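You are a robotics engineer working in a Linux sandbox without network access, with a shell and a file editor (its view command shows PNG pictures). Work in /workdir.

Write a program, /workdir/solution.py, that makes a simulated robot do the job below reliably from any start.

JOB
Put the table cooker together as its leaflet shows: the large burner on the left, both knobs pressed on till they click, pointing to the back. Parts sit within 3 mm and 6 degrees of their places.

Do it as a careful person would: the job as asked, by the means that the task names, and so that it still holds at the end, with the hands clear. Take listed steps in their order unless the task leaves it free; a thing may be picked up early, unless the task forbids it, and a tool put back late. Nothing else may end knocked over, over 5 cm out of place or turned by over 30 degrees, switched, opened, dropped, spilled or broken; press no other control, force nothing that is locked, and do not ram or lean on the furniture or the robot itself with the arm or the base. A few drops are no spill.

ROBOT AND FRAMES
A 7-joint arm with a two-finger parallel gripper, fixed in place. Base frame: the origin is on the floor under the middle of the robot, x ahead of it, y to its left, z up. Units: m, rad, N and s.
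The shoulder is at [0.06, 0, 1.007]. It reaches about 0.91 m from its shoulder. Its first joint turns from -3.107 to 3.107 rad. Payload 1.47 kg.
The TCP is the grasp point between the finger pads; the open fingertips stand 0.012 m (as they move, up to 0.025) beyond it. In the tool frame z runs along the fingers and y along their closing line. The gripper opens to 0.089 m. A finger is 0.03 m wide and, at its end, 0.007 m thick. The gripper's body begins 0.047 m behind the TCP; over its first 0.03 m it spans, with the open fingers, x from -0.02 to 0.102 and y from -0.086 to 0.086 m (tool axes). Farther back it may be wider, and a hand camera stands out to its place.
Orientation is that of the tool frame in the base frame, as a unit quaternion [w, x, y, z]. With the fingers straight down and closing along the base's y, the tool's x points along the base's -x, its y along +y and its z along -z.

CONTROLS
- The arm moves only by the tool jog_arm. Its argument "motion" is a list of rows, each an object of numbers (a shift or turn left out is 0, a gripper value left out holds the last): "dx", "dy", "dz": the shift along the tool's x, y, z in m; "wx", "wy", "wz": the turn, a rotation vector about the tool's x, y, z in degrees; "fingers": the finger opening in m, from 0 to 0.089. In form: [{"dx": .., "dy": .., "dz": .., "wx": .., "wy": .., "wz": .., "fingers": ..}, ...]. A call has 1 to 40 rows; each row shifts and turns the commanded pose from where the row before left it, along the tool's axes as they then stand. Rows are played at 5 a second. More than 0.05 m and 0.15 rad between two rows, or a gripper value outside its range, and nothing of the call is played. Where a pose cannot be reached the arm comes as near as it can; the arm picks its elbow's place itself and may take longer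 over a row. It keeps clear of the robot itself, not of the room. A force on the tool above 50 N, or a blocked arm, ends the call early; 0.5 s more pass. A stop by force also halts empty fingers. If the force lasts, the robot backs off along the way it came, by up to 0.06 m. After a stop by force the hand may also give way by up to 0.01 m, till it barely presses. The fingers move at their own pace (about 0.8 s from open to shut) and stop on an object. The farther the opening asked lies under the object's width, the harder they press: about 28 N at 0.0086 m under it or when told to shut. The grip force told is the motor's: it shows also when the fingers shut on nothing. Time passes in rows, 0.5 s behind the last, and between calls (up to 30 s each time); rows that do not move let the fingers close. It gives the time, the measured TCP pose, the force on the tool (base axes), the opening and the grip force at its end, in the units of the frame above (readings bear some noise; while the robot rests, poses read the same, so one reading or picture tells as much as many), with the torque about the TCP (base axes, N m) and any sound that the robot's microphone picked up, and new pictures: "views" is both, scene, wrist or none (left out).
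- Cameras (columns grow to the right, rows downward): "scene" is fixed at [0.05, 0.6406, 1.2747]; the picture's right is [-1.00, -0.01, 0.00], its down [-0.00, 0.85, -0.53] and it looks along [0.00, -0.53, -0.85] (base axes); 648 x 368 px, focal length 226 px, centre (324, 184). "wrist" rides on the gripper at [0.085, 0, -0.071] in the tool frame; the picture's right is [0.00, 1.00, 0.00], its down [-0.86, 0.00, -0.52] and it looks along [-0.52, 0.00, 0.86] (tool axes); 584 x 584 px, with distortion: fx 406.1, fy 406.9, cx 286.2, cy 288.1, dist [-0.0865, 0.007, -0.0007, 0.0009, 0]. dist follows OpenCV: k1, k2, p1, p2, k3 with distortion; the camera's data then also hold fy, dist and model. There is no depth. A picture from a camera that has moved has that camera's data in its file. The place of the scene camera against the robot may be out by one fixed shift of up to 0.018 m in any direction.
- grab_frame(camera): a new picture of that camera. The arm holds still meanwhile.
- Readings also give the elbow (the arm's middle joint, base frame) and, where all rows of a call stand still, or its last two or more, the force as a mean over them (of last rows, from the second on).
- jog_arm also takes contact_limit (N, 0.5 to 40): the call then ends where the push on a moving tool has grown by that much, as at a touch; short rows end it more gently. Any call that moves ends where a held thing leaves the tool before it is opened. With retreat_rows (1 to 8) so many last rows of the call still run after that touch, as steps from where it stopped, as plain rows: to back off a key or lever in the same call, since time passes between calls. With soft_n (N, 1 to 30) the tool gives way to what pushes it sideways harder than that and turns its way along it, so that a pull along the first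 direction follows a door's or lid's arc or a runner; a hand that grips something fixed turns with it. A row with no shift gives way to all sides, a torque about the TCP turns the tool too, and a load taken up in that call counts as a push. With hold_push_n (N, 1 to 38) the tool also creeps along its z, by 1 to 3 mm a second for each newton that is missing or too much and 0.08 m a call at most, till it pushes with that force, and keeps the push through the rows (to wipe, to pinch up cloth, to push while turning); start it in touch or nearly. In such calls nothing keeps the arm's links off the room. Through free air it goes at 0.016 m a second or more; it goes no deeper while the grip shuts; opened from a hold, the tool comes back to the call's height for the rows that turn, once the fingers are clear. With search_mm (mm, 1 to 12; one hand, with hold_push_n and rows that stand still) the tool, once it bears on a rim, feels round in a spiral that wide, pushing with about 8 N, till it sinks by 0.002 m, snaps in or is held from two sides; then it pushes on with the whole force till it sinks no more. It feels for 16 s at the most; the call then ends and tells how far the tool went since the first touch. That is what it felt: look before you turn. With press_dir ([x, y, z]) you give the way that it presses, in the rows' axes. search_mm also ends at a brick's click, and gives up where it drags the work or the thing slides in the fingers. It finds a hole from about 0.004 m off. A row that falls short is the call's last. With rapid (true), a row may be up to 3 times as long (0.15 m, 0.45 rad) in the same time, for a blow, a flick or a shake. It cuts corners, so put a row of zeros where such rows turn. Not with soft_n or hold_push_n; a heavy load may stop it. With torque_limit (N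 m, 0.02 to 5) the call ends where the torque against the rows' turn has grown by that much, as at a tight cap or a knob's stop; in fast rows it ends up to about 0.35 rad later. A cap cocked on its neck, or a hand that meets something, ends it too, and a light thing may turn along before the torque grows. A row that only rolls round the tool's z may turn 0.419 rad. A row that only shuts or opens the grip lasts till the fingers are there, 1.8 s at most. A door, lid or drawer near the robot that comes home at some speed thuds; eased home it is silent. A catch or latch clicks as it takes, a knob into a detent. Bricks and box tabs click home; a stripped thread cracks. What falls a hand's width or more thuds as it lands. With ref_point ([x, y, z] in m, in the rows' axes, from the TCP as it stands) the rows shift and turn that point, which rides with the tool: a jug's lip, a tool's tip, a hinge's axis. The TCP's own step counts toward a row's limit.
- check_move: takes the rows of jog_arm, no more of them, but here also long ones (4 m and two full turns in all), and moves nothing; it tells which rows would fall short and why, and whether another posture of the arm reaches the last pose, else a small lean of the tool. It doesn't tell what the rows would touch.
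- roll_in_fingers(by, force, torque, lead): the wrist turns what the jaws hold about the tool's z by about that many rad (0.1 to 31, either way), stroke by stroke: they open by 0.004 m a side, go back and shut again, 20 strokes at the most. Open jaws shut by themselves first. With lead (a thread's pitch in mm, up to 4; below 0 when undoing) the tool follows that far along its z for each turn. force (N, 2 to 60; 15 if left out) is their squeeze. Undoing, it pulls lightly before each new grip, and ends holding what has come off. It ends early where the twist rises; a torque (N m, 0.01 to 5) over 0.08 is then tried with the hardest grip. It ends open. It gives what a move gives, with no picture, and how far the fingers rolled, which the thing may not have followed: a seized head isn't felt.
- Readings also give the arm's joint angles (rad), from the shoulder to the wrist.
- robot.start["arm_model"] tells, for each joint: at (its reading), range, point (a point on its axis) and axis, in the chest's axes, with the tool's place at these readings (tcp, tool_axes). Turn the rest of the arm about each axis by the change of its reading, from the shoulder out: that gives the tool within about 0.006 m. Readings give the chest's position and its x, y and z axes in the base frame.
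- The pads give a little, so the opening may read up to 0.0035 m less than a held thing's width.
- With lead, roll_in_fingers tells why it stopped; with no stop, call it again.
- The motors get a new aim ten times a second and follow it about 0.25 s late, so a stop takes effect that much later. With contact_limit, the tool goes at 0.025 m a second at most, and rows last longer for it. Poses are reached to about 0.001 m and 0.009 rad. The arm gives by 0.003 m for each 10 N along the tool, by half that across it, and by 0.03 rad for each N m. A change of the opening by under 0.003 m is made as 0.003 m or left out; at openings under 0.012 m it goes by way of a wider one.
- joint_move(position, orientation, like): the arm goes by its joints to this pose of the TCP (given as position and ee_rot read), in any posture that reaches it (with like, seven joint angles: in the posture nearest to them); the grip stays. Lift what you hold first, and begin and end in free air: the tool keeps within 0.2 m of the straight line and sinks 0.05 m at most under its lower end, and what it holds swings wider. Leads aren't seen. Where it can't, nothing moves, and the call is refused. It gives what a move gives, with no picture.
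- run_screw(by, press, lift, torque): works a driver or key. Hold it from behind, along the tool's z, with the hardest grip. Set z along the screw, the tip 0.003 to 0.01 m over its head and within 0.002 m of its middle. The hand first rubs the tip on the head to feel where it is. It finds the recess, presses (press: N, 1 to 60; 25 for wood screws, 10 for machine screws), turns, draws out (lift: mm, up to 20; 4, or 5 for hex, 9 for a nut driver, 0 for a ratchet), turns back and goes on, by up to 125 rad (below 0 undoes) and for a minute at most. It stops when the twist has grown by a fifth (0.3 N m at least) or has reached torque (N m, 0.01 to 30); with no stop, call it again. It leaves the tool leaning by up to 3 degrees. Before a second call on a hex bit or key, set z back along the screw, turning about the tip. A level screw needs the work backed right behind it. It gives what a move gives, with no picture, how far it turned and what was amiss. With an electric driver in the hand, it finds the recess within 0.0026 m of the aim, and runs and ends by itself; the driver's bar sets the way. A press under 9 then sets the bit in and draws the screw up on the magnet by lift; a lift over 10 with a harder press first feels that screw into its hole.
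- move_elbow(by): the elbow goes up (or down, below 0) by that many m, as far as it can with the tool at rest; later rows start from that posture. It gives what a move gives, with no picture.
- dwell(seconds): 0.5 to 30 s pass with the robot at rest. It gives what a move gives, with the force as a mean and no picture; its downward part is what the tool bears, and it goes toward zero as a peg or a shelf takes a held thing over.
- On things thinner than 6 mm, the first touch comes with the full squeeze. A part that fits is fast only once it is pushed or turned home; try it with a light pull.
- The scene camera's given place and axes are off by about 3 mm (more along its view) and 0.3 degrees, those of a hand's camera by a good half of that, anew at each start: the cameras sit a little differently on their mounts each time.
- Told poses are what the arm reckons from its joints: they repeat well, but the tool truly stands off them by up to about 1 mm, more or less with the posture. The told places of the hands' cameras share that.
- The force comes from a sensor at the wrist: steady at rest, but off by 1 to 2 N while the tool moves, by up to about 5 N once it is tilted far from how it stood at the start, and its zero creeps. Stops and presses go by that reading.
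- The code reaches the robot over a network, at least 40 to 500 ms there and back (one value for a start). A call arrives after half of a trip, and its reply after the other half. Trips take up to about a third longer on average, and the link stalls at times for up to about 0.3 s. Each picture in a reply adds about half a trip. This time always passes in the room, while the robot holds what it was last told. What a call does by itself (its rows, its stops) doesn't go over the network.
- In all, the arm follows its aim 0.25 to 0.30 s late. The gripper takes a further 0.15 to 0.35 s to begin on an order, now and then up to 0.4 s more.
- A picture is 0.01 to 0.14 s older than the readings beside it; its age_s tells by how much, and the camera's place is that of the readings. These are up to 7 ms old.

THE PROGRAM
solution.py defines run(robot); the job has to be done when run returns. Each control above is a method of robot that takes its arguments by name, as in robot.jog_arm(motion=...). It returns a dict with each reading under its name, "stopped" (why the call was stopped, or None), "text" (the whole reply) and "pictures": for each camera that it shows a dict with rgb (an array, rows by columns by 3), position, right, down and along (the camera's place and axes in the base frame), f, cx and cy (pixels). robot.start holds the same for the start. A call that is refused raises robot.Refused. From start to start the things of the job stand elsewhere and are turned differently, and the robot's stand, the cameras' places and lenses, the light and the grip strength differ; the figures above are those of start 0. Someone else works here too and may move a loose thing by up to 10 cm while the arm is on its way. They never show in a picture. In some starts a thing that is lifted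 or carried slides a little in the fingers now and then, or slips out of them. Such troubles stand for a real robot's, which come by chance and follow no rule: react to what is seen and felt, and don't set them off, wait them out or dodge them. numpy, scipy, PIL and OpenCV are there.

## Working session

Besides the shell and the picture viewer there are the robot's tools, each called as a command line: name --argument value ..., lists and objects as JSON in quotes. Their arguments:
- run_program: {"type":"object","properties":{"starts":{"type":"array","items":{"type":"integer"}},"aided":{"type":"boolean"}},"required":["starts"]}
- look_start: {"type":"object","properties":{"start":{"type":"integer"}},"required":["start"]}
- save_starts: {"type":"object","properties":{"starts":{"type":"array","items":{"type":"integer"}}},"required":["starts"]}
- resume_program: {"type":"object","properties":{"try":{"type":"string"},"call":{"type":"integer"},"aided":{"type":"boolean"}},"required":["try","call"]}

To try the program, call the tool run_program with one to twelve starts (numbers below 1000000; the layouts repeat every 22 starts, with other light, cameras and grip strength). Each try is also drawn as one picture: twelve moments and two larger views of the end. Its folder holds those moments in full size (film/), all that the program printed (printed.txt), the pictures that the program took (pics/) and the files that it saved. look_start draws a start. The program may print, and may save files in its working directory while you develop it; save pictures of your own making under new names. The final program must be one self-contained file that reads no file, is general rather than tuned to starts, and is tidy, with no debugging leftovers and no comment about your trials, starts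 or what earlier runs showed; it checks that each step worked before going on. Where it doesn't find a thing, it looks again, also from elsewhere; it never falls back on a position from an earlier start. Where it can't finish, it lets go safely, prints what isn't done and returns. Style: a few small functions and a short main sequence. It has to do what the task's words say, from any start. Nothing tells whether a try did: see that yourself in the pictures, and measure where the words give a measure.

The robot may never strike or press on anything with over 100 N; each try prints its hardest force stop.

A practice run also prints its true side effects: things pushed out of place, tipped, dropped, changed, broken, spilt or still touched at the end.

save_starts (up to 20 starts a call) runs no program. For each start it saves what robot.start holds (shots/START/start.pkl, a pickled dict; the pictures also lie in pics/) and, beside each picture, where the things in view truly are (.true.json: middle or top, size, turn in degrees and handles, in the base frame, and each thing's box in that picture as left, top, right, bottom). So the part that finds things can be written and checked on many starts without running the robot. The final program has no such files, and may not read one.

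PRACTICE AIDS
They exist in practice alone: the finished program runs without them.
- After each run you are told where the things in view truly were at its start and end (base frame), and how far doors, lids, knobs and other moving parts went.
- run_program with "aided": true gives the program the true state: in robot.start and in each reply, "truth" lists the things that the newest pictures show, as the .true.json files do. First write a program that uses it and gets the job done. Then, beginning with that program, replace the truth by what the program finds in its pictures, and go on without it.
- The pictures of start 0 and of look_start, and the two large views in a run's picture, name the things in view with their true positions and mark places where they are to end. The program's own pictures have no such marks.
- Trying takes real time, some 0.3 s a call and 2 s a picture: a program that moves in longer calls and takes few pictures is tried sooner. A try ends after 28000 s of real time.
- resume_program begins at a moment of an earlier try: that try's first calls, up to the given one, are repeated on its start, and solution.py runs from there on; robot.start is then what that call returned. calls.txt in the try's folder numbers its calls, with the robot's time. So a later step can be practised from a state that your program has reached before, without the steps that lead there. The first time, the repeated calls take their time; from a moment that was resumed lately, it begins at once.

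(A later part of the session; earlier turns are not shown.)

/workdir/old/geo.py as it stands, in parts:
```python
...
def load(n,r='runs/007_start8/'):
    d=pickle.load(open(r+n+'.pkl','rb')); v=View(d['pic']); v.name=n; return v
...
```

```bash
cd /workdir && cat src/g_job.py dev/trace.py; cat dl.py show.py
```

```text
# ---------------------------------------------------------------- the job

class GiveUp(Exception):
    pass


class Job:
    """The arm and what is known about the work place."""

    def __init__(self, robot):
        self.arm = Arm(robot)
        self.cooker = self.wood = None
        self.leads, self.seated = [], []
        self.random = np.random.default_rng(0)

    @property
    def known(self):
        """Points on the edges of everything whose place is known."""
        return np.vstack([apply(self.cooker, EDGES), apply(self.cooker, FITTINGS.skin)]
                         + [thing.points for thing in self.seated])

    @property
    def free_height(self):
        return self.known[:, 2].max() + 0.014

    def travel(self, goal, load=None, **options):
        """Go up, across above everything, and down to the goal."""
        points = corners(gripper_boxes(self.arm.opening))
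        points = points if load is None else np.vstack([points, load])
        way = [raised(pose, points, self.free_height) for pose in (self.arm.pose, goal)]
        return self.arm.sweep(way + [goal], **options)

    def picture(self):
        view = self.arm.picture()
        view.screens.append((self.cooker, FURNITURE[:1]))
        return view

    def look(self, point, distance, roll=0.0, lean=22 * DEG, angle=22 * DEG):
        goal = viewpoint(point, distance, roll, lean, angle)
        goal = raised(goal, corners(gripper_boxes(0.03)), self.free_height + 0.01)
        self.travel(goal)
        if self.arm.opening < 0.08:
            self.arm.grip(FULL_OPENING)
        if abs(self.arm.reading["joint angles"][2]) > 0.5 and goal[2, 3] > self.free_height + 0.07:
            self.arm.unfold(goal)
        return self.picture()

    def find_cooker(self):
        """Look round for the cooker, feel its height, and measure it and the camera's mount from several sides."""
        places = [(radius, angle * DEG) for radius in (0.62, 0.48) for angle in (25, 0, 50, -25, 75, -50, -75)]
        for k, (radius, angle) in enumerate(places):
            target = np.array([SHOULDER[0] + radius * np.cos(angle), radius * np.sin(angle), USUAL_TOP_HEIGHT])
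            self.arm.sweep([viewpoint(target, 0.42)]) if k else self.arm.unfold(viewpoint(target, 0.42))
            cooker = spot_cooker(self.arm.picture())
            if cooker is None:
                continue
            views = []
            for point, distance, roll in ((0 * X, 0.28, 100), (0 * X, 0.30, 0), (0 * X, 0.28, -100),
                                          (BURNERS[0], 0.19, 0), (BURNERS[1], 0.19, 0)):
                self.arm.sweep([viewpoint(apply(cooker, point), distance, roll * DEG, 10 * DEG, 28 * DEG)])
                views.append(self.arm.picture())
            self.cooker, self.arm.mount, share = calibrate(cooker, views, 20)
            if share > 0.5:
                self.cooker[2, 3] = self.feel_top()
                self.cooker, self.arm.mount, _ = calibrate(self.cooker, views, 0.01)
                return
        raise GiveUp("the cooker was not found")

    def feel_top(self):
        point = apply(self.cooker, [0, -0.03, 0])
        tool = shift(point) @ tool_axes(point, 8 * DEG) @ shift(-fingertip(0.02) * Z)
        self.travel(shift(0.012 * Z) @ tool, fingers=0.02)
        if self.arm.line(shift(-0.006 * Z) @ tool, step=MM, contact_limit=3):
            raise GiveUp("the cooker's top is not where it was seen")
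        return apply(self.arm.pose, corners(gripper_boxes(self.arm.opening)[:2]))[:, 2].min()

    def survey(self, offset=(0.0, 0.0)):
        """Look along the board and note where the loose parts seem to be."""
        views = []
        for x in (0.40, 0.14, -0.14, -0.40):
            point = apply(self.cooker, [x + offset[0], offset[1] - 0.11, FURNITURE[1, 5]])
            facing = azimuth(point) - untwist(self.cooker)[5] - np.pi / 2
            views.append(self.look(point, 0.43, facing, 22 * DEG, 20 * DEG))
        if self.wood is None:
            self.wood = wood_colour(views, self.cooker)
        parts = [part for part in LEAFLET_ORDER if sum(t.part is part for t in self.seated) < len(part.seats)]
        self.leads = leads_in(views, parts, self.cooker, self.wood)

    def is_loose(self, thing):
        return all(norm(thing.centre - other.centre) > 0.02 for other in self.seated if other.part is thing.part)

    def examine(self, lead):
        """Look closely from two sides: the thing at or near the lead and the clutter round it, or None."""
        for _ in range(3):
            distance = 0.20 + lead.part.face[1] * MM
            views = [self.look(lead.centre, distance, roll * DEG, 20 * DEG, 28 * DEG) for roll in (-35, 35)]
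            others = distinct(likely_places(views[0], [lead.part], self.cooker, self.wood))
            things = (recognise(place, views, self.cooker, self.wood) for place in [lead] + others[:3])
            thing = next((thing for thing in things if thing.score > 0.48 and self.is_loose(thing)), None)
            if thing is None:
                return None
            if norm(thing.centre - lead.centre) < 0.005 or norm(thing.centre - lead.centre) < 0.03 and thing.score > 0.62:
                break
            lead = thing
        return thing, clutter_in(views, thing.centre, self.cooker, self.wood, but=thing)

    def locate(self, part, seat):
        """Follow the leads, and look over the board again from elsewhere when they run out."""
        for offset in ((0.0, 0.07), (0.08, -0.04), (-0.08, 0.12), None):
            leads = [lead for lead in self.leads if lead.part is part and self.is_loose(lead)][:4]
            count = len(part.seats) - sum(thing.part is part for thing in self.seated)
            leads[:count] = sorted(leads[:count], key=lambda lead: (lead.score < 1) * norm(lead.centre - seat[:3, 3]))
            for lead in leads:
                self.leads.remove(lead)
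                found = self.examine(lead)
                if found:
                    self.leads = [lead for lead in self.leads if norm(lead.centre - found[0].centre) > 0.025]
                    return found
            if offset:
                self.survey(offset)
        raise GiveUp(f"no loose {part.name} was found")

    def free_spot(self, thing):
        """A bare place on the board beside the cooker, and the clutter round it."""
        side = np.sign(apply(inv(self.cooker), thing.centre)[0])
        x, y = np.meshgrid(side * np.arange(0.28, 0.40, 0.01), np.arange(-0.18, -0.03, 0.01))
        spots = apply(self.cooker, np.dstack([x, y, ground(x, y)]).reshape(-1, 3))
        view = self.look(spots.mean(0), 0.33)
        clutter = clutter_in([view], spots.mean(0), self.cooker, self.wood, but=thing)
        room = np.array([norm((clutter - spot)[:, :2], axis=1).min(initial=0.08) for spot in spots])
        return spots[np.argmax(room - 0.1 * norm(spots - SHOULDER, axis=1))], clutter

    def pick(self, part, move):
        """Take the part; False if it is no longer there or the fingers didn't get it."""
        arm = self.arm
        self.travel(move.start @ move.hold @ BACK_OFF, fingers=min(move.width + PLAY, FULL_OPENING))
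        pose, share = fit(part.solid, move.start, [self.picture()], (1, 1, 0.1, 0.2, 0.2, 1), (4, 3, 2, 2))
        if share < 0.35 or norm(pose[:3, 3] - move.start[:3, 3]) > 3 * MM:
            return False
        grasp = pose @ move.hold
        near = grasp @ shift(-0.012 * Z)
        if not (arm.line(near, contact_limit=5) and arm.settle(near, contact_limit=5)
                and arm.line(grasp, step=2 * MM, contact_limit=5) and arm.settle(grasp, contact_limit=5)):
            self.let_go(move.width)
            return False
        arm.grip(0)
        if not self.holds(move):
            self.let_go(move.width)
            return False
        move.hold = inv(pose) @ arm.pose
        return True

    def holds(self, move):
        return max(1.2 * MM, move.width - 6 * MM) < self.arm.opening < move.width + 4 * MM

    def let_go(self, width):
        self.arm.grip(width + PLAY)
        self.arm.line(self.arm.pose @ BACK_OFF)

    def line_up(self, part, move, above):
        """Hover with the part over its goal, seeing how it sits in the fingers; the goal as seen from here, or None."""
        for _ in range(4):
            hover = shift(Z * above) @ move.goal @ move.hold
            self.arm.settle(hover)
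            view = self.picture()
            if not self.holds(move):
                return None
            expected = view.tool @ inv(move.hold)
            pose, share = fit(part.solid, expected, [view], (2, 0.5, 1, 2, 3, 2), (10, 7, 5, 3, 2, 2))
            move.hold = inv(pose) @ view.tool
            change = untwist(inv(expected) @ pose)
            if norm(change[:3]) < 1.5 * MM and norm(change[3:]) < 3 * DEG:
                break
        cooker, share = fit(SOCKET_SHAPES, self.cooker, [view], (0.3, 0.3, 0.05, 0.01, 0.01, 0.05), (3, 2, 2))
        return cooker @ inv(self.cooker) @ move.goal

    def put(self, part, move, entry):
        """Carry the part to its goal and set it down there; False if it was lost on the way."""
        arm = self.arm
        load = apply(inv(move.hold), part.solid.skin)
        self.travel(shift(Z * (entry + 0.008)) @ move.goal @ move.hold, load)
        for _ in range(3):
            goal = self.line_up(part, move, entry + 0.008) if self.holds(move) else None
            if goal is None:
                return False
            home = goal @ move.hold
            arm.settle(shift(Z * (entry + 0.002)) @ home, contact_limit=4)
            arm.line(shift(Z * -0.002) @ home, step=1.5 * MM, contact_limit=4)
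            if part is KNOB:
                arm.jog([{}] * 10, hold_push_n=36)
            if arm.pose[2, 3] - home[2, 3] < 2 * MM:
                break
            arm.line(shift(Z * (entry + 0.008)) @ home)
        self.let_go(move.width)
        return True

    def sits(self, part, seat):
        """Whether a picture from here shows the part in its seat."""
        pose, share = fit(part.solid, seat, [self.picture()], (2, 2, 2, 5, 5, 5), (5, 3, 2, 2))
        miss = untwist(inv(seat) @ pose)
        return share > 0.35 and norm(miss[:3]) < 2.5 * MM and norm(miss[3:]) < 5 * DEG

    def install(self, part, place):
        seat = self.cooker @ shift(place) @ turn(Z * np.pi / 4 * (part is SUPPORT))
        for attempt in range(10):
            thing, clutter = self.locate(part, seat)

            def luck():
                return self.random.uniform(0, min(attempt, 3))

            goals = [(0.0, pose) for pose in spun(seat, part)]
            move = plan(thing, goals, self.cooker, self.known, clutter, self.free_height, luck)
            direct = move is not None
            if not direct:
                spot, more = self.free_spot(thing)
                move = plan(thing, resting_poses(part, spot), self.cooker, self.known, np.vstack([clutter, more]),
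                            self.free_height, luck)
            if move is None:
                raise GiveUp(f"the {part.name} lies where it can't be taken")
            last_seen = move.start
            if self.pick(part, move):
                delivered = self.put(part, move, part.entry if direct else 0.0)
                if delivered and direct and self.sits(part, move.goal):
                    self.seated.append(Thing(part, move.goal))
                    return
                last_seen = move.goal if delivered else self.arm.pose @ inv(move.hold)
            self.leads.insert(0, Thing(part, shift(last_seen[:3, 3])))
        raise GiveUp(f"the {part.name} would not go into its seat")


def run(robot):
    job = Job(robot)
    try:
        job.find_cooker()
        job.survey()
        for part in LEAFLET_ORDER:
            for place in part.seats:
                job.install(part, place)
    except GiveUp as reason:
        print(f"Not done: {reason}.")
    job.look(job.cooker[:3, 3], 0.35)


# ======== dev tracing
import pickle, time, functools
LOG = []; STATE = {}
np.set_printoptions(suppress=True, linewidth=200, precision=2)
def six(T): return (untwist(T) / [MM, MM, MM, DEG, DEG, DEG]).round(1)
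def where(T):
    C = STATE['job'].cooker
    return "%s T%.0f" % ((apply(inv(C), T[:3, 3]) / MM).round(1), tilt(T) / DEG)
def P(*a): print("%5.0f" % STATE['job'].arm.reading['clock'], *a)
def wrap(owner, name, after):
    f = owner[name] if isinstance(owner, dict) else getattr(owner, name)
    @functools.wraps(f)
    def g(*a, **k):
        STATE.setdefault('stack', []).append(name)
        try: r = f(*a, **k)
        finally: STATE['stack'].pop()
        after(r, *a, **k); return r
    if isinstance(owner, dict): owner[name] = g
    else: setattr(owner, name, g)
G = globals()
def _jog(r, arm, rows, **o):
    STATE['calls'] = STATE.get('calls', 0) + (len(rows) + 39) // 40
    t = arm.reading['text']
    extra = [l for l in t.split('\n') if any(w in l.lower() for w in ('short', 'sound', 'heard', 'click', 'thud'))]
    if arm.reading['stopped'] or extra or 'hold_push_n' in o:
        P('   jog#%d' % STATE['calls'], STATE['stack'][-2:], o, 'stopped:', arm.reading['stopped'], 'F', np.round(arm.reading['wrist_force'], 1), 'gap %.1f' % (arm.opening / MM), [e[:160] for e in extra])
wrap(Arm, 'jog', _jog)
def _unfold(r, arm, goal): STATE['calls'] = STATE.get('calls', 0) + 1
wrap(Arm, 'unfold', _unfold)
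def _pic(v, arm):
    v.n = STATE['calls']; v.raw = arm.reading['pictures']['wrist']; v.opening = arm.opening
    LOG.append(dict(kind='pic', n=v.n, pic=v.raw, mount=arm.mount, tool=v.tool, opening=arm.opening, stack=list(STATE['stack']), q=arm.reading['joint angles']))
wrap(Arm, 'picture', _pic)
def _fit(r, solid, guess, views, spread, *a):
    st = STATE['stack']
    if 'best_fit' not in st:
        name = next((p.name for p in LEAFLET_ORDER if p.solid is solid), 'sockets')
        P('   fit', st[-1], name, 'pic', views[0].n, 'd', six(inv(guess) @ r[0]), 'share %.2f' % r[1])
        LOG.append(dict(kind='fit', n=[v.n for v in views], name=name, guess=guess, pose=r[0], share=r[1], stack=list(st)))
wrap(G, 'fit', _fit)
wrap(G, 'best_fit', lambda *a, **k: None)
def _rec(r, lead, views, *a):
    P('  recognise', r.part.name, where(r.pose), 'score %.2f' % r.score, 'pics', [v.n for v in views])
    LOG.append(dict(kind='fit', n=[v.n for v in views], name=r.part.name, guess=lead.pose, pose=r.pose, share=r.score, stack=['recognise']))
wrap(G, 'recognise', _rec)
wrap(G, 'calibrate', lambda r, *a: P('calibrate', r[0][:3, 3].round(4).tolist(), six(r[1]), round(r[2], 2)))
def _plan(m, thing, goals, cooker, known, clutter, *a):
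    if m is None: return P('  plan: none')
    f = lambda T: "lean %.0f roll %.0f spare %.0f" % (180 - tilt(T) / DEG, posture(T)[5] / DEG, spare_reach(T) / MM)
    P('  plan: pitch %.0f w %.0f | pick' % (180 - tilt(m.hold) / DEG, m.width / MM), f(m.start @ m.hold), 'crowd %.1f' % crowding(m.start @ m.hold, m.width, cooker, known, clutter), '| put', where(m.goal), f(m.goal @ m.hold))
wrap(G, 'plan', _plan)
wrap(Arm, 'grip', lambda r, arm, o: P('   grip#%d' % STATE['calls'], 'gap %.1f' % (arm.opening / MM), 'N', arm.reading['gripper_force'], 'F', np.round(arm.reading['wrist_force'], 1)) if o == 0 else None)
def _settle(r, arm, goal, **o):
    m = six(inv(goal) @ arm.pose)
    if not r or norm(m[:3]) > .6: P('   settle', STATE['stack'][-1], r, m)
wrap(Arm, 'settle', _settle)
def _line(r, arm, goal, step=0.02, **o):
    if step < 2 * MM: P('   line#%d' % STATE['calls'], STATE['stack'][-1], r, 'miss', ((arm.pose[:3, 3] - goal[:3, 3]) / MM).round(1), 'F', np.round(arm.reading['wrist_force'], 1))
wrap(Arm, 'line', _line)
def _sweep(r, arm, goals, **o):
    m = norm(arm.pose[:3, 3] - goals[-1][:3, 3])
    if m > .004: P('   SWEEP missed by %.0f' % (m / MM), STATE['stack'][-2:], np.round(arm.reading['joint angles'], 2), arm.reading['text'][:200])
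wrap(Arm, 'sweep', _sweep)
for n in ('pick', 'put', 'sits'): wrap(Job, n, lambda r, *a, n=n: P('  %s ->' % n, r, '#%d' % STATE['calls']) if not r else None)
for n in ('line_up', 'feel_top', 'examine', 'let_go', 'look', 'travel'): wrap(Job, n, lambda *a, **k: None)
wrap(Job, 'survey', lambda r, job, *a: P('survey', len(job.leads), 'leads #%d' % STATE['calls']))
def _inst(r, job, part, place):
    P('DONE', part.name, '#%d' % STATE['calls'], 'q3 %.2f' % job.arm.reading['joint angles'][2])
    pickle.dump({k: v for k, v in dict(cooker=job.cooker, wood=job.wood, mount=job.arm.mount, leads=[(l.part.name, l.pose, l.score) for l in job.leads], seated=[(l.part.name, l.pose) for l in job.seated], calls=STATE['calls']).items()}, open('state%d.pkl' % len(job.seated), 'wb'))
wrap(Job, 'install', _inst)
_init = Job.__init__
def init(self, robot):
    _init(self, robot); STATE['job'] = self
Job.__init__ = init
_run = run
def run(robot):
    try: _run(robot)
    finally:
        job = STATE['job']
        pickle.dump(dict(log=LOG, cooker=job.cooker, wood=job.wood), open('log.pkl', 'wb'))
        print('END seated', len(job.seated))
# dev helpers
import glob,pickle,time,cv2,numpy as np
for f in sorted(glob.glob('/workdir/src/[a-y]_*.py')): exec(compile(open(f).read(),f,'exec'),globals())
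def logs():
    for f in sorted(glob.glob('/workdir/runs/00[89]_*/log.pkl')):
        L=pickle.load(open(f,'rb')); L['start']=int(f.split('start')[1].split('/')[0])
        for l in L['log']: l['view']=View(l['pic'],L['mount'],l['tool'],l['opening'])
        C=L['cooker'].copy(); C[2,3]=.818
        L['cooker'],L['mount'],L['share']=calibrate(C,[l['view'] for l in L['log'] if l['tag']=='cal'][-5:],.005)
        for l in L['log']: l['view'].pose=l['view'].told@L['mount']
        L['survey']=[l['view'] for l in L['log'] if l['tag']=='survey']
        c=[l for l in L['log'] if isinstance(l['tag'],dict)]
        L['close']=[(a['tag'],[a['view'],b['view']]) for a,b in zip(c[::2],c[1::2])]
        yield L
def crop(view,items,size=240,span=None,label=''):
    solid,T=items[0]
    c=view.project(apply(T,solid.centre)); 
    half=span or max(1.25*np.abs(view.project(apply(T,solid.skin))-c).max(),12)
    k=size/2/half
    M=np.array([[k,0,size/2-k*c[0]],[0,k,size/2-k*c[1]]])
    im=cv2.warpAffine(view.rgb.clip(0,255).astype(np.uint8)[...,::-1].copy(),M,(size,size),flags=cv2.INTER_CUBIC)
    for solid,T in items:
        o=solid.outline(apply(inv(T),view.eye));p=o[:,:3];s=o[:,6]>.5; P=apply(T,p); ok=view.shows(P)
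        for q,sil in zip(view.project(P[ok]),s[ok]):
            u=(M@[*q,1]); cv2.circle(im,(int(u[0]*8),int(u[1]*8)),7,(0,0,255) if sil else (255,200,0),-1,cv2.LINE_AA,3)
    cv2.putText(im,label,(3,13),0,.42,(0,0,0),3);cv2.putText(im,label,(3,13),0,.42,(0,255,255),1)
    return im
def sheet(ims,n,name='/workdir/v.png'):
    ims=list(ims)
    while len(ims)%n: ims.append(ims[0]*0)
    cv2.imwrite(name,np.vstack([np.hstack(ims[i:i+n]) for i in range(0,len(ims),n)]))
def runlog(name):
    L=pickle.load(open(glob.glob(f'/workdir/runs/{name}*/log.pkl')[0],'rb'))
    L['views']={}
    for l in L['log']:
        if l['kind']=='pic':
            v=View(l['pic'],l['mount'],l['tool'],l['opening']); v.opening=l['opening']; v.q=l['q']
            if L['cooker'] is not None: v.screens.append((L['cooker'],FURNITURE[:1]))
            L['views'][l['n']]=v
    L['fits']=[l for l in L['log'] if l['kind']=='fit']
    return L
def solid_of(name): return next((p.solid for p in LEAFLET_ORDER if p.name==name),SOCKET_SHAPES)
def part_of(name): return next(p for p in LEAFLET_ORDER if p.name==name)
from dl import *
import sys,re
L=runlog(sys.argv[1]); ims=[]; size=int(sys.argv[3]) if len(sys.argv)>3 else 300
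for f in L['fits']:
    for n in f['n']:
        lab=f"{n} {f['stack'][-1]} {f['name']}"
        if re.search(sys.argv[2],lab): ims.append(crop(L['views'][n],[(solid_of(f['name']),f['pose'])],size,label=lab+' %.2f'%f['share']))
sheet(ims[:24],min(len(ims),1800//size))
```

```bash
cd /workdir && ls runs; cut -c1-190 runs/010*/printed.txt | sed 's/stopped in row \([0-9]*\): the force on the tool changed.*/touch row \1/' | tail -150
```

```text
003_start1
004_start6
005_start8
006_start8
007_start8
008_start15
008_start2
009_start0
009_start11
009_start13
009_start18
009_start20
009_start21
009_start5
009_start9
010_start9
  199    grip#107 gap 21.6 N 28.0 F [ 0.4 -0.1  0.1]
  209    settle line_up True [ 0.9 -0.2  0.   0.  -0.3 -0.2]
  210    fit line_up large burner base pic 114 d [ 0.4  0.1  0.4  0.3 -0.6  0. ] share 0.53
  210    fit line_up sockets pic 114 d [ 0.3 -0.1 -0.   0.  -0.   0. ] share 0.80
  215    jog#117 ['put', 'line'] {'contact_limit': 4} stopped: touch row 13
  215    line#117 put False miss [0.4 0.4 3.4] F [ 0.3 -0.3  0.4]
  219    fit sits large burner base pic 120 d [ 0.6 -0.   1.5  0.1 -0.  -0. ] share 0.60
  219 DONE large burner base #120 q3 0.30
  229   recognise small burner base [296.6 -93.8 -66.1] T0 score 0.75 pics [123, 125]
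  229   plan: pitch 0 w 22 | pick lean 0 roll 2 spare 171 crowd 0.0 | put [97.  0.  1.] T0 lean 0 roll -1 spare 110
  235    fit pick small burner base pic 127 d [-0.3 -0.1  0.   0.   0.   0. ] share 0.60
  240    grip#130 gap 22.0 N 27.7 F [ 0.6 -0.2  0.6]
  249    fit line_up small burner base pic 137 d [ 0.4  0.  -1.  -0.5 -2.1 -0. ] share 0.50
  249    fit line_up sockets pic 137 d [ 0.  -0.2  0.  -0.  -0.  -0. ] share 0.81
  254    jog#139 ['put', 'line'] {'contact_limit': 4} stopped: touch row 14
  254    line#139 put False miss [0.3 0.6 2.4] F [ 0.1 -0.2  0.2]
  257    fit sits small burner base pic 142 d [ 1.1  0.8  1.2  0.4 -0.3  0. ] share 0.53
  257 DONE small burner base #142 q3 0.29
  268   recognise large flame ring [ 257.9 -217.1  -66.1] T0 score 0.70 pics [145, 147]
  268   plan: pitch 0 w 57 | pick lean 0 roll 30 spare 301 crowd 0.0 | put [-97.   0.  25.] T0 lean 0 roll 2 spare 84
  272    fit pick large flame ring pic 149 d [ 0.1 -0.1  0.  -0.   0.   0. ] share 0.73
  286    settle pick True [-0.2  0.3 -0.6 -0.1 -0.3  0.1]
  288    grip#162 gap 56.8 N 27.5 F [ 0.3 -0.2 -0.1]
  298    settle line_up True [-0.5  0.4  0.  -0.  -0.4 -0.1]
  299    fit line_up large flame ring pic 169 d [-0.5 -0.1 -0.5  0.5  0.7  0. ] share 0.68
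  299    fit line_up sockets pic 169 d [ 0.1 -0.   0.  -0.  -0.   0. ] share 0.67
  304    jog#171 ['put', 'line'] {'contact_limit': 4} stopped: touch row 15
  304    line#171 put False miss [0.1 0.2 2.8] F [ 0.5 -0.4  0.1]
  307    fit sits large flame ring pic 174 d [ 1.1 -0.1  1.8 -0.4  1.4  0. ] share 0.62
  307 DONE large flame ring #174 q3 0.65
  317   recognise small flame ring [-242.1 -225.9  -66.1] T0 score 0.72 pics [177, 179]
  317   plan: pitch 0 w 44 | pick lean 0 roll -10 spare 225 crowd 0.0 | put [97.  0. 25.] T0 lean 0 roll -1 spare 110
  322    fit pick small flame ring pic 181 d [-0.4  0.  -0.  -0.1 -0.  -0. ] share 0.73
  330    settle pick True [ 1.  -0.2 -0.4 -0.1  0.1 -0. ]
  337    settle pick True [ 0.5  0.4 -1.   0.1  0.1 -0.2]
  339    grip#194 gap 44.0 N 27.4 F [ 0.9 -0.2 -0.4]
  349    settle line_up True [-0.6  0.   0.6  0.   0.  -0.1]
  350    fit line_up small flame ring pic 201 d [-1.3  0.  -0.2  0.   0.1 -0. ] share 0.66
  350    fit line_up sockets pic 201 d [-0.1  0.   0.   0.  -0.  -0. ] share 0.78
  355    settle put True [ 0.4  0.5  0.3  0.1 -0.1 -0.1]
  358    jog#207 ['put', 'line'] {'contact_limit': 4} stopped: touch row 15
  358    line#207 put False miss [ 0.7 -0.   2.9] F [ 0.9 -0.3  0. ]
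  362    fit sits small flame ring pic 210 d [ 1.2 -0.5  0.8 -1.1  1.5  0. ] share 0.63
  362 DONE small flame ring #210 q3 2.16
  372   recognise large burner cap [ 169.9 -197.3  -66.2] T0 score 0.91 pics [213, 215]
  372   plan: pitch 0 w 58 | pick lean 0 roll 27 spare 310 crowd 0.0 | put [-97.   0.  35.] T0 lean 0 roll 2 spare 82
  376    fit pick large burner cap pic 217 d [ 0.2  0.4  0.1  0.   0.2 -0. ] share 0.85
  387    settle pick True [-0.6 -0.5 -0.2 -0.1  0.2 -0.2]
  389    grip#227 gap 58.0 N 28.0 F [ 0.6 -0.4 -0.2]
  398    settle line_up True [ 0.5  0.5  0.5  0.4 -0.  -0.3]
  399    fit line_up large burner cap pic 234 d [-0.1  0.5  0.4  0.1  0.8 -0. ] share 0.64
  399    fit line_up sockets pic 234 d [ 0.2 -0.   0.  -0.   0.   0. ] share 0.65
  407    jog#240 ['put', 'line'] {'contact_limit': 4} stopped: touch row 9
  407    line#240 put False miss [ 0.  -0.   3.6] F [ 0.6 -0.5  0. ]
  410    fit sits large burner cap pic 243 d [0.3 0.  1.2 1.  0.2 0. ] share 0.67
  410 DONE large burner cap #243 q3 1.00
  420   recognise small burner cap [-170.1 -196.9  -66.2] T0 score 0.88 pics [246, 248]
  420   plan: pitch 0 w 44 | pick lean 0 roll -4 spare 245 crowd 0.0 | put [97.  0. 35.] T0 lean 0 roll -1 spare 108
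  425    fit pick small burner cap pic 250 d [-0.4 -0.3  0.  -0.   0.1 -0. ] share 0.89
  432    settle pick True [-0.7 -0.3 -0.1 -0.2  0.1  0.3]
  439    grip#261 gap 44.0 N 28.4 F [ 0.4 -0.4 -0.4]
  448    settle line_up True [ 0.7 -1.2 -0.6  0.4  0.   0. ]
  449    fit line_up small burner cap pic 268 d [0.1 0.7 0.2 0.3 1.  0. ] share 0.62
  449    fit line_up sockets pic 268 d [-0.1  0.3  0.   0.  -0.   0. ] share 0.84
  455    settle put True [ 0.5  0.1 -0.4 -0.2  0.   0. ]
  457    jog#274 ['put', 'line'] {'contact_limit': 4} stopped: touch row 9
  457    line#274 put False miss [ 0.3 -0.3  3. ] F [ 0.3 -0.6  0. ]
  460    fit sits small burner cap pic 277 d [ 0.6 -0.   1.1 -0.2  1.6  0. ] share 0.66
  460 DONE small burner cap #277 q3 0.97
  473   recognise pan support [-324.7   24.9  -66.1] T0 score 0.83 pics [281, 283]
  473   plan: pitch 16 w 5 | pick lean 16 roll 47 spare 52 crowd 0.0 | put [-97.   0.   0.] T0 lean 16 roll -30 spare 182
  481    fit pick pan support pic 285 d [ 0.1 -0.  -0.  -0.   0.1 -0. ] share 0.72
  493    grip#294 gap 4.8 N 26.8 F [ 1.  -1.1 -1.2]
  504    fit line_up pan support pic 301 d [ 0.2 -0.1 -0.3 -0.3  0.1  0.1] share 0.63
  504    fit line_up sockets pic 301 d [ 0.1 -0.3 -0.   0.  -0.   0. ] share 0.54
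  508    line#303 put True miss [-0.1 -0.3  1.9] F [0.1 1.6 0.5]
  511    fit sits pan support pic 306 d [-0.6  0.1 -0.3  0.   0.1  0.1] share 0.54
  511 DONE pan support #306 q3 -0.13
  522   recognise pan support [379.7  31.1 -66.1] T0 score 0.80 pics [309, 311]
  522   plan: pitch 0 w 5 | pick lean 0 roll 24 spare 66 crowd 0.0 | put [97.  0.  0.] T0 lean 0 roll 47 spare 139
  530    fit pick pan support pic 313 d [ 0.3 -0.3 -0.  -0.   0.  -0. ] share 0.74
  537    settle pick True [-0.5  0.   0.4  0.2 -0.3 -0.1]
  544    settle pick True [-0.2  0.2 -0.6  0.   0.2 -0.1]
  545    grip#326 gap 4.8 N 27.0 F [ 0.8 -0.2 -0.5]
  555    fit line_up pan support pic 333 d [-0.1 -0.4 -0.4 -0.   0.1 -0.7] share 0.61
  555    fit line_up sockets pic 333 d [ 0.3 -0.   0.  -0.   0.  -0. ] share 0.64
  562    jog#338 ['put', 'line'] {'contact_limit': 4} stopped: touch row 9
  562    line#338 put False miss [-0.1 -0.1  1.8] F [ 0.1 -0.6 -0.5]
  565    fit sits pan support pic 341 d [-0.1 -0.4 -0.2 -0.  -0.   0. ] share 0.66
  565 DONE pan support #341 q3 -0.54
  577   recognise knob bezel [ -93.  -197.3  -66.1] T0 score 0.80 pics [344, 346]
  577   plan: pitch 0 w 42 | pick lean 0 roll -27 spare 281 crowd 0.0 | put [-40. -99.  -0.] T0 lean 0 roll -1 spare 197
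  582    fit pick knob bezel pic 348 d [-0.2 -0.2  0.  -0.   0.1 -0. ] share 0.78
  590    settle pick True [ 0.4  0.7 -0.3  0.1 -0.3 -0. ]
  598    grip#360 gap 41.6 N 28.0 F [ 0.2 -0.7 -0.6]
  603    fit line_up knob bezel pic 363 d [-0.8  0.3 -0.7  0.   1.3  0. ] share 0.70
  603    fit line_up sockets pic 363 d [ 0.2  0.1  0.  -0.  -0.   0. ] share 0.57
  608    settle put True [-0.4  0.6  0.5  0.4  0.2 -0.1]
  611    jog#369 ['put', 'line'] {'contact_limit': 4} stopped: touch row 12
  611    line#369 put False miss [-0.  -0.4  7.2] F [-0.1 -0.9 -0.6]
  617    settle line_up True [ 0.3  0.7 -0.5 -0.2 -0.1 -0.2]
  618    fit line_up knob bezel pic 376 d [ 0.2  0.2  0.1 -0.3  0.5  0. ] share 0.70
  618    fit line_up sockets pic 376 d [ 0.2  0.1 -0.   0.  -0.   0. ] share 0.58
  623    settle put True [-0.  -0.2 -0.8  0.2 -0.1  0. ]
  626    jog#382 ['put', 'line'] {'contact_limit': 4} stopped: touch row 12
  626    line#382 put False miss [0.  0.3 7.4] F [ 0.4 -0.3 -0.8]
  629    fit line_up knob bezel pic 385 d [-0.  -0.3  0.1  0.3  1.7 -0. ] share 0.70
  629    fit line_up sockets pic 385 d [ 0.3  0.2 -0.   0.  -0.   0. ] share 0.58
  635    settle put True [ 0.6 -0.7  0.1 -0.3 -0.3 -0. ]
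  638    line#391 put True miss [ 0.1 -0.   1.8] F [ 0.1 -0.5  1.1]
  642    fit sits knob bezel pic 394 d [ 0.6 -0.  -0.1 -0.6  1.1  0. ] share 0.59
  642 DONE knob bezel #394 q3 -0.34
  652   recognise knob bezel [  93.  -197.1  -66.1] T0 score 0.78 pics [397, 399]
  652   plan: pitch 0 w 42 | pick lean 0 roll 38 spare 318 crowd 0.0 | put [ 40. -99.   0.] T0 lean 0 roll 5 spare 210
  656    fit pick knob bezel pic 401 d [ 0.1  0.   0.  -0.   0.1 -0. ] share 0.70
  669    grip#411 gap 41.6 N 27.6 F [ 0.2 -0.7 -0.4]
  678    settle line_up True [-0.5  0.7 -0.8 -0.1 -0.2 -0.5]
  678    fit line_up knob bezel pic 418 d [-0.4  0.  -0.1  0.   1.6 -0. ] share 0.68
  678    fit line_up sockets pic 418 d [ 0.2  0.1  0.  -0.   0.   0. ] share 0.72
  688    line#424 put True miss [ 0.2 -0.4  2.2] F [-0.4 -0.9  2.5]
  691    fit sits knob bezel pic 427 d [ 0.8 -0.3  0.2 -1.7  0.7  0. ] share 0.51
  691 DONE knob bezel #427 q3 -0.17
  701   recognise gas knob [ -31.7 -197.2  -66.2] T0 score 0.75 pics [430, 432]
  701   plan: pitch 0 w 11 | pick lean 0 roll 51 spare 301 crowd 0.0 | put [-40. -99.   8.] T0 lean 0 roll 14 spare 194
  708    fit pick gas knob pic 434 d [-0.1  0.2  0.  -0.   0.   0.5] share 0.65
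  715    settle pick True [ 0.3  0.3 -0.6  0.3 -0.1 -0.2]
  722    settle pick True [-0.2 -0.1 -1.2  0.3 -0.1 -0.1]
  724    grip#447 gap 12.0 N 28.0 F [ 0.3 -0.6 -0.5]
  733    fit line_up gas knob pic 454 d [-0.3  0.6 -0.   2.8  0.   0.7] share 0.68
  733    fit line_up sockets pic 454 d [ 0.2  0.1  0.  -0.  -0.   0. ] share 0.72
  738    settle put True [-0.4  0.4  0.3 -0.  -0.1  0.3]
  741    jog#460 ['put', 'line'] {'contact_limit': 4} stopped: touch row 9
  741    line#460 put False miss [-0.   0.4  3.8] F [ 0.2 -0.8  0.2]
  744    jog#461 ['install', 'put'] {'hold_push_n': 36} stopped: None F [ -8.7 -15.2  36.7] gap 12.0 ['heard: snap']
  748    fit sits gas knob pic 464 d [0.3 1.1 1.7 1.6 0.1 0.5] share 0.63
  748 DONE gas knob #464 q3 0.23
  758   recognise gas knob [  32.2 -197.1  -66.2] T0 score 0.81 pics [467, 469]
  758   plan: pitch 7 w 11 | pick lean 7 roll -28 spare 343 crowd 0.0 | put [ 40. -99.   8.] T0 lean 7 roll 5 spare 240
  765    fit pick gas knob pic 471 d [ 0.1  0.3  0.  -0.   0.   0.3] share 0.71
  772    settle pick True [-0.6  0.7  0.6 -0.2 -0.4  0.2]
  775    grip#479 gap 12.0 N 27.7 F [ 0.4 -0.3 -0.9]
  784    settle line_up True [ 0.2 -0.4  0.4 -0.4 -0.1  0.1]
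  784    fit line_up gas knob pic 486 d [-0.5  0.4  0.4  2.7  0.2  0.8] share 0.66
  784    fit line_up sockets pic 486 d [-0.1  0.1  0.  -0.   0.   0. ] share 0.66
  788    jog#488 ['put', 'line'] {'contact_limit': 4} stopped: touch row 9
  788    line#488 put False miss [0.3 0.3 4.3] F [ 0.6 -1.2 -0.4]
  791    jog#489 ['install', 'put'] {'hold_push_n': 36} stopped: None F [-13.9 -16.   34.8] gap 12.0 ['heard: snap']
  795    fit sits gas knob pic 492 d [0.1 0.9 1.5 1.2 0.1 0.2] share 0.65
  795 DONE gas knob #492 q3 0.25
END seated 14
```

View /workdir/start0/pics/000_scene.png

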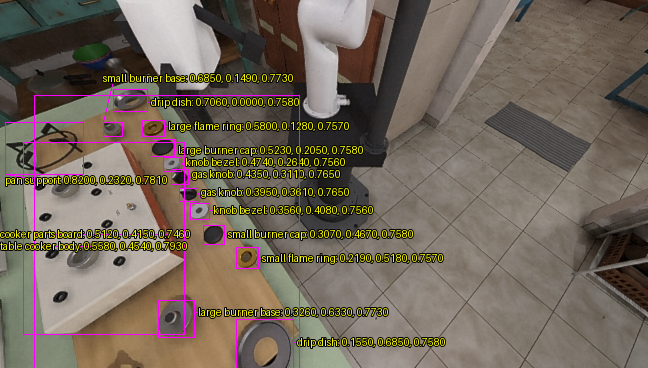

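```bash
cd /workdir && ls shots/2/pics; python3 -c "
import json
d=json.load(open('shots/2/pics/000_scene.true.json'))
print(type(d)); 
for t in (d if isinstance(d,list) else d.get('things',d))[:8]: print(t)
"; ls runs/010*/ | head -30; head -c 1500 runs/010*/calls.txt; cat tab.txt | head -30
```

```text
000_scene.json
000_scene.png
000_scene.true.json
000_wrist.json
000_wrist.png
000_wrist.true.json
<class 'dict'>
{'name': 'drip dish', 'centre': [0.178, 0.694, 0.758], 'size': [0.101, 0.101, 0.013], 'yaw': 33.0, 'tilt': 0, 'foot_top_z': [0.752, 0.765], 'box': [252, 282, 287, 320]}
{'name': 'large burner base', 'centre': [0.281, 0.557, 0.773], 'size': [0.058, 0.058, 0.041], 'yaw': 7.0, 'tilt': 0, 'foot_top_z': [0.752, 0.793], 'box': [240, 237, 259, 256]}
{'name': 'large flame ring', 'centre': [0.582, 0.139, 0.757], 'size': [0.058, 0.055, 0.01], 'yaw': -161.0, 'tilt': 0, 'foot_top_z': [0.752, 0.762], 'box': [200, 112, 217, 127]}
{'name': 'large burner cap', 'centre': [0.515, 0.193, 0.758], 'size': [0.058, 0.057, 0.012], 'yaw': -146.0, 'tilt': 0, 'foot_top_z': [0.752, 0.763], 'box': [212, 128, 228, 142]}
{'name': 'pan support', 'centre': [0.39, 0.723, 0.781], 'size': [0.146, 0.146, 0.058], 'yaw': -40.0, 'tilt': 0, 'foot_top_z': [0.752, 0.81], 'box': [163, 269, 223, 329]}
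{'name': 'knob bezel', 'centre': [0.365, 0.41, 0.756], 'size': [0.042, 0.042, 0.008], 'yaw': -49.0, 'tilt': 0, 'foot_top_z': [0.752, 0.76], 'box': [234, 191, 247, 203]}
{'name': 'drip dish', 'centre': [0.751, 0.014, 0.757], 'size': [0.101, 0.101, 0.013], 'yaw': 36.0, 'tilt': 13, 'foot_top_z': [0.738, 0.776], 'box': [167, 77, 193, 95]}
{'name': 'small burner base', 'centre': [0.845, 0.026, 0.76], 'size': [0.044, 0.044, 0.041], 'yaw': 13.0, 'tilt': 125, 'foot_top_z': [0.727, 0.793], 'box': [150, 78, 164, 90]}
calls.txt
film
film.png
log.pkl
pics
printed.txt
solution.py
state1.pkl
state10.pkl
state11.pkl
state12.pkl
state13.pkl
state14.pkl
state2.pkl
state3.pkl
state4.pkl
state5.pkl
state6.pkl
state7.pkl
state8.pkl
state9.pkl
1 3.1 s joint_move
2 4.0 s jog_arm
3 6.5 s jog_arm
4 7.3 s jog_arm
5 11.3 s jog_arm
6 12.1 s jog_arm
7 16.3 s jog_arm
8 17.1 s jog_arm
9 20.8 s jog_arm
10 21.7 s jog_arm
11 25.4 s jog_arm
12 26.2 s jog_arm
13 29.9 s jog_arm
14 30.8 s jog_arm
15 33.1 s jog_arm
16 33.9 s jog_arm
17 37.2 s jog_arm
18 40.5 s jog_arm
19 44.6 s jog_arm
20 46.5 s jog_arm
21 47.3 s jog_arm
22 50.1 s jog_arm
23 50.9 s jog_arm
24 53.8 s jog_arm
25 54.7 s jog_arm
26 57.4 s jog_arm
27 59.1 s joint_move
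28 60.0 s jog_arm
29 73.9 s jog_arm
30 74.8 s jog_arm
31 78.1 s jog_arm
32 78.9 s jog_arm
33 84.4 s jog_arm
34 85.2 s jog_arm
35 87.1 s jog_arm
36 88.2 s jog_arm
37 89.2 s jog_arm
38 90.2 s jog_arm
39 91.3 s jog_arm
40 92.3 s jog_arm
41 94.5 s jog_arm
42 95.6 s jog_arm
43 96.6 s jog_arm
44 97.7 s jog_arm
45 98.7 s jog_arm
46 99.8 s jog_arm
47 101.0 s jog_arm
48 105.0 s jog_arm
49 106.1 s jog_arm
50 107.1 s jog_arm
51 108.0 s jog_arm
52 109.2 s jog_arm
53 110.2 s jog_arm
54 111.3 s jog_arm
55 112.3 s jog_arm
56 113.3 s jog_arm
57 116.9 s jog_arm
58 118.1 s jog_arm
59 119.4 s jog_arm
60 120.2 s jog_arm
61 124.7 s jog_arm
62 126.6 s jog_arm
63 127.4 s jog_arm
64 130.7 s jog_arm
65 131.6 s jog_arm
66 137.2 s jog_arm
67 138.0 s jog_arm
68 139.9 s jog_arm
69 140.9 s jog_arm
70 142.0 s jog_arm
71 143.0 s jog_arm
72 144.1 s jog_arm
73 145.1 s jog_arm
74 147.2 s jog_arm
75 148.2 s jog_arm
76 149.2 s jog_arm
77 150.3 s jog_arm
78 151.3 s jog_arm
79 152.4 s jog_arm
80 153.6 s jog_arm
81 157.7 s jog_arm
82 158.7 s jog== start 0 body [0.558, 0.454, 0.793] -50.0 [0.38, 0.231, 0.082] tcp [0.2361, 0.3349, 1.0249] [0.001, 0.0, 1.0, 0.0] scenecam [0.05   0.6406 1.2747] 225.9 (368, 648, 3) wf 406.1 (584, 584, 3) chest [-0.0, -0.0001, 1.0069]
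   cooker parts board     0.000  -0.060 z 0.740 0.752 yaw     0 tilt 0 size [0.9, 0.335, 0.012] r=0.61 
   drip dish             -0.436  -0.160 z 0.752 0.765 yaw   136 tilt 0 size [0.101, 0.101, 0.013] r=0.69 
   drip dish              0.443  -0.178 z 0.752 0.765 yaw   140 tilt 0 size [0.101, 0.101, 0.013] r=0.65 
   gas knob              -0.034  -0.185 z 0.752 0.778 yaw   -35 tilt 0 size [0.034, 0.034, 0.026] r=0.49 
   gas knob               0.030  -0.186 z 0.752 0.778 yaw    35 tilt 0 size [0.034, 0.034, 0.026] r=0.49 
   knob bezel            -0.095  -0.184 z 0.752 0.760 yaw     0 tilt 0 size [0.042, 0.042, 0.008] r=0.50 
   knob bezel             0.092  -0.186 z 0.752 0.760 yaw     0 tilt 0 size [0.042, 0.042, 0.008] r=0.49 
   large burner base     -0.286  -0.063 z 0.752 0.793 yaw  -179 tilt 0 size [0.058, 0.058, 0.041] r=0.69 
   large burner cap       0.168  -0.187 z 0.752 0.763 yaw     0 tilt 0 size [0.058, 0.057, 0.012] r=0.51 
   large flame ring       0.264  -0.193 z 0.752 0.762 yaw     0 tilt 0 size [0.058, 0.055, 0.01] r=0.54 
   pan support            0.338   0.058 z 0.752 0.810 yaw    14 tilt 0 size [0.146, 0.146, 0.058] r=0.79 
   small burner base      0.315  -0.099 z 0.752 0.793 yaw   127 tilt 0 size [0.044, 0.044, 0.041] r=0.64 
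   small burner cap      -0.171  -0.184 z 0.752 0.763 yaw     0 tilt 0 size [0.044, 0.043, 0.012] r=0.53 
   small flame ring      -0.267  -0.219 z 0.752 0.762 yaw   111 tilt 0 size [0.044, 0.042, 0.01] r=0.54 
== start 1 body [0.539, 0.335, 0.793] -51.0 [0.38, 0.231, 0.082] tcp [0.4326, 0.173, 1.025] [0.0, 0.0, 1.0, 0.0] scenecam [ 0.226  -0.6362  1.2802] 267.5 (368, 648, 3) wf 406.1 (584, 584, 3) chest [0.0001, -0.0, 1.0071]
   cooker parts board    -0.000  -0.060 z 0.740 0.752 yaw     0 tilt 0 size [0.9, 0.335, 0.012] r=0.52 
   drip dish             -0.431  -0.150 z 0.752 0.765 yaw   115 tilt 0 size [0.101, 0.101, 0.013] r=0.58 
   drip dish              0.459  -0.172 z 0.734 0.779 yaw  -136 tilt 13 size [0.101, 0.101, 0.013] r=0.65 
   gas knob              -0.032  -0.186 z 0.752 0.778 yaw   -35 tilt 0 size [0.034, 0.034, 0.026] r=0.40 
   gas knob               0.032  -0.186 z 0.752 0.778 yaw    35 tilt 0 size [0.034, 0.034, 0.026] r=0.40 
   knob bezel            -0.154  -0.163 z 0.752 0.760 yaw   -98 tilt 0 size [0.042, 0.042, 0.008] r=0.43 
   knob bezel             0.093  -0.186 z 0.752 0.760 yaw     0 tilt 0 size [0.042, 0.042, 0.008] r=0.42 
   large burner base     -0.265  -0.107 z 0.752 0.793 yaw     0 tilt 0 size [0.058, 0.058, 0.041] r=0.53 
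   large burner cap       0.170  -0.163 z 0.752 0.763 yaw    -3 tilt 0 size [0.058, 0.057, 0.012] r=0.47 
   large flame ring       0.247  -0.194 z 0.752 0.762 yaw   -98 tilt 0 size [0.058, 0.055, 0.01] r=0.48 
   pan support           -0.405   0.024 z 0.752 0.810 yaw  -160 tilt 0 size [0.146, 0.146, 0.058] r=0.71 
   pan support            0.390   0.047 z 0.752 0.810 yaw   113 tilt 0 size [0.146, 0.146, 0.058] r=0.76 
   small burner base      0.250  -0.111 z 0.752 0.793 yaw   -55 tilt 0 size [0.044, 0.044, 0.041] r=0.55 
   small burner cap      -0.158  -0.238 z 0.736 0.771 yaw   152 tilt 24 size [0.044, 0.043, 0.012] r=0.36 
```

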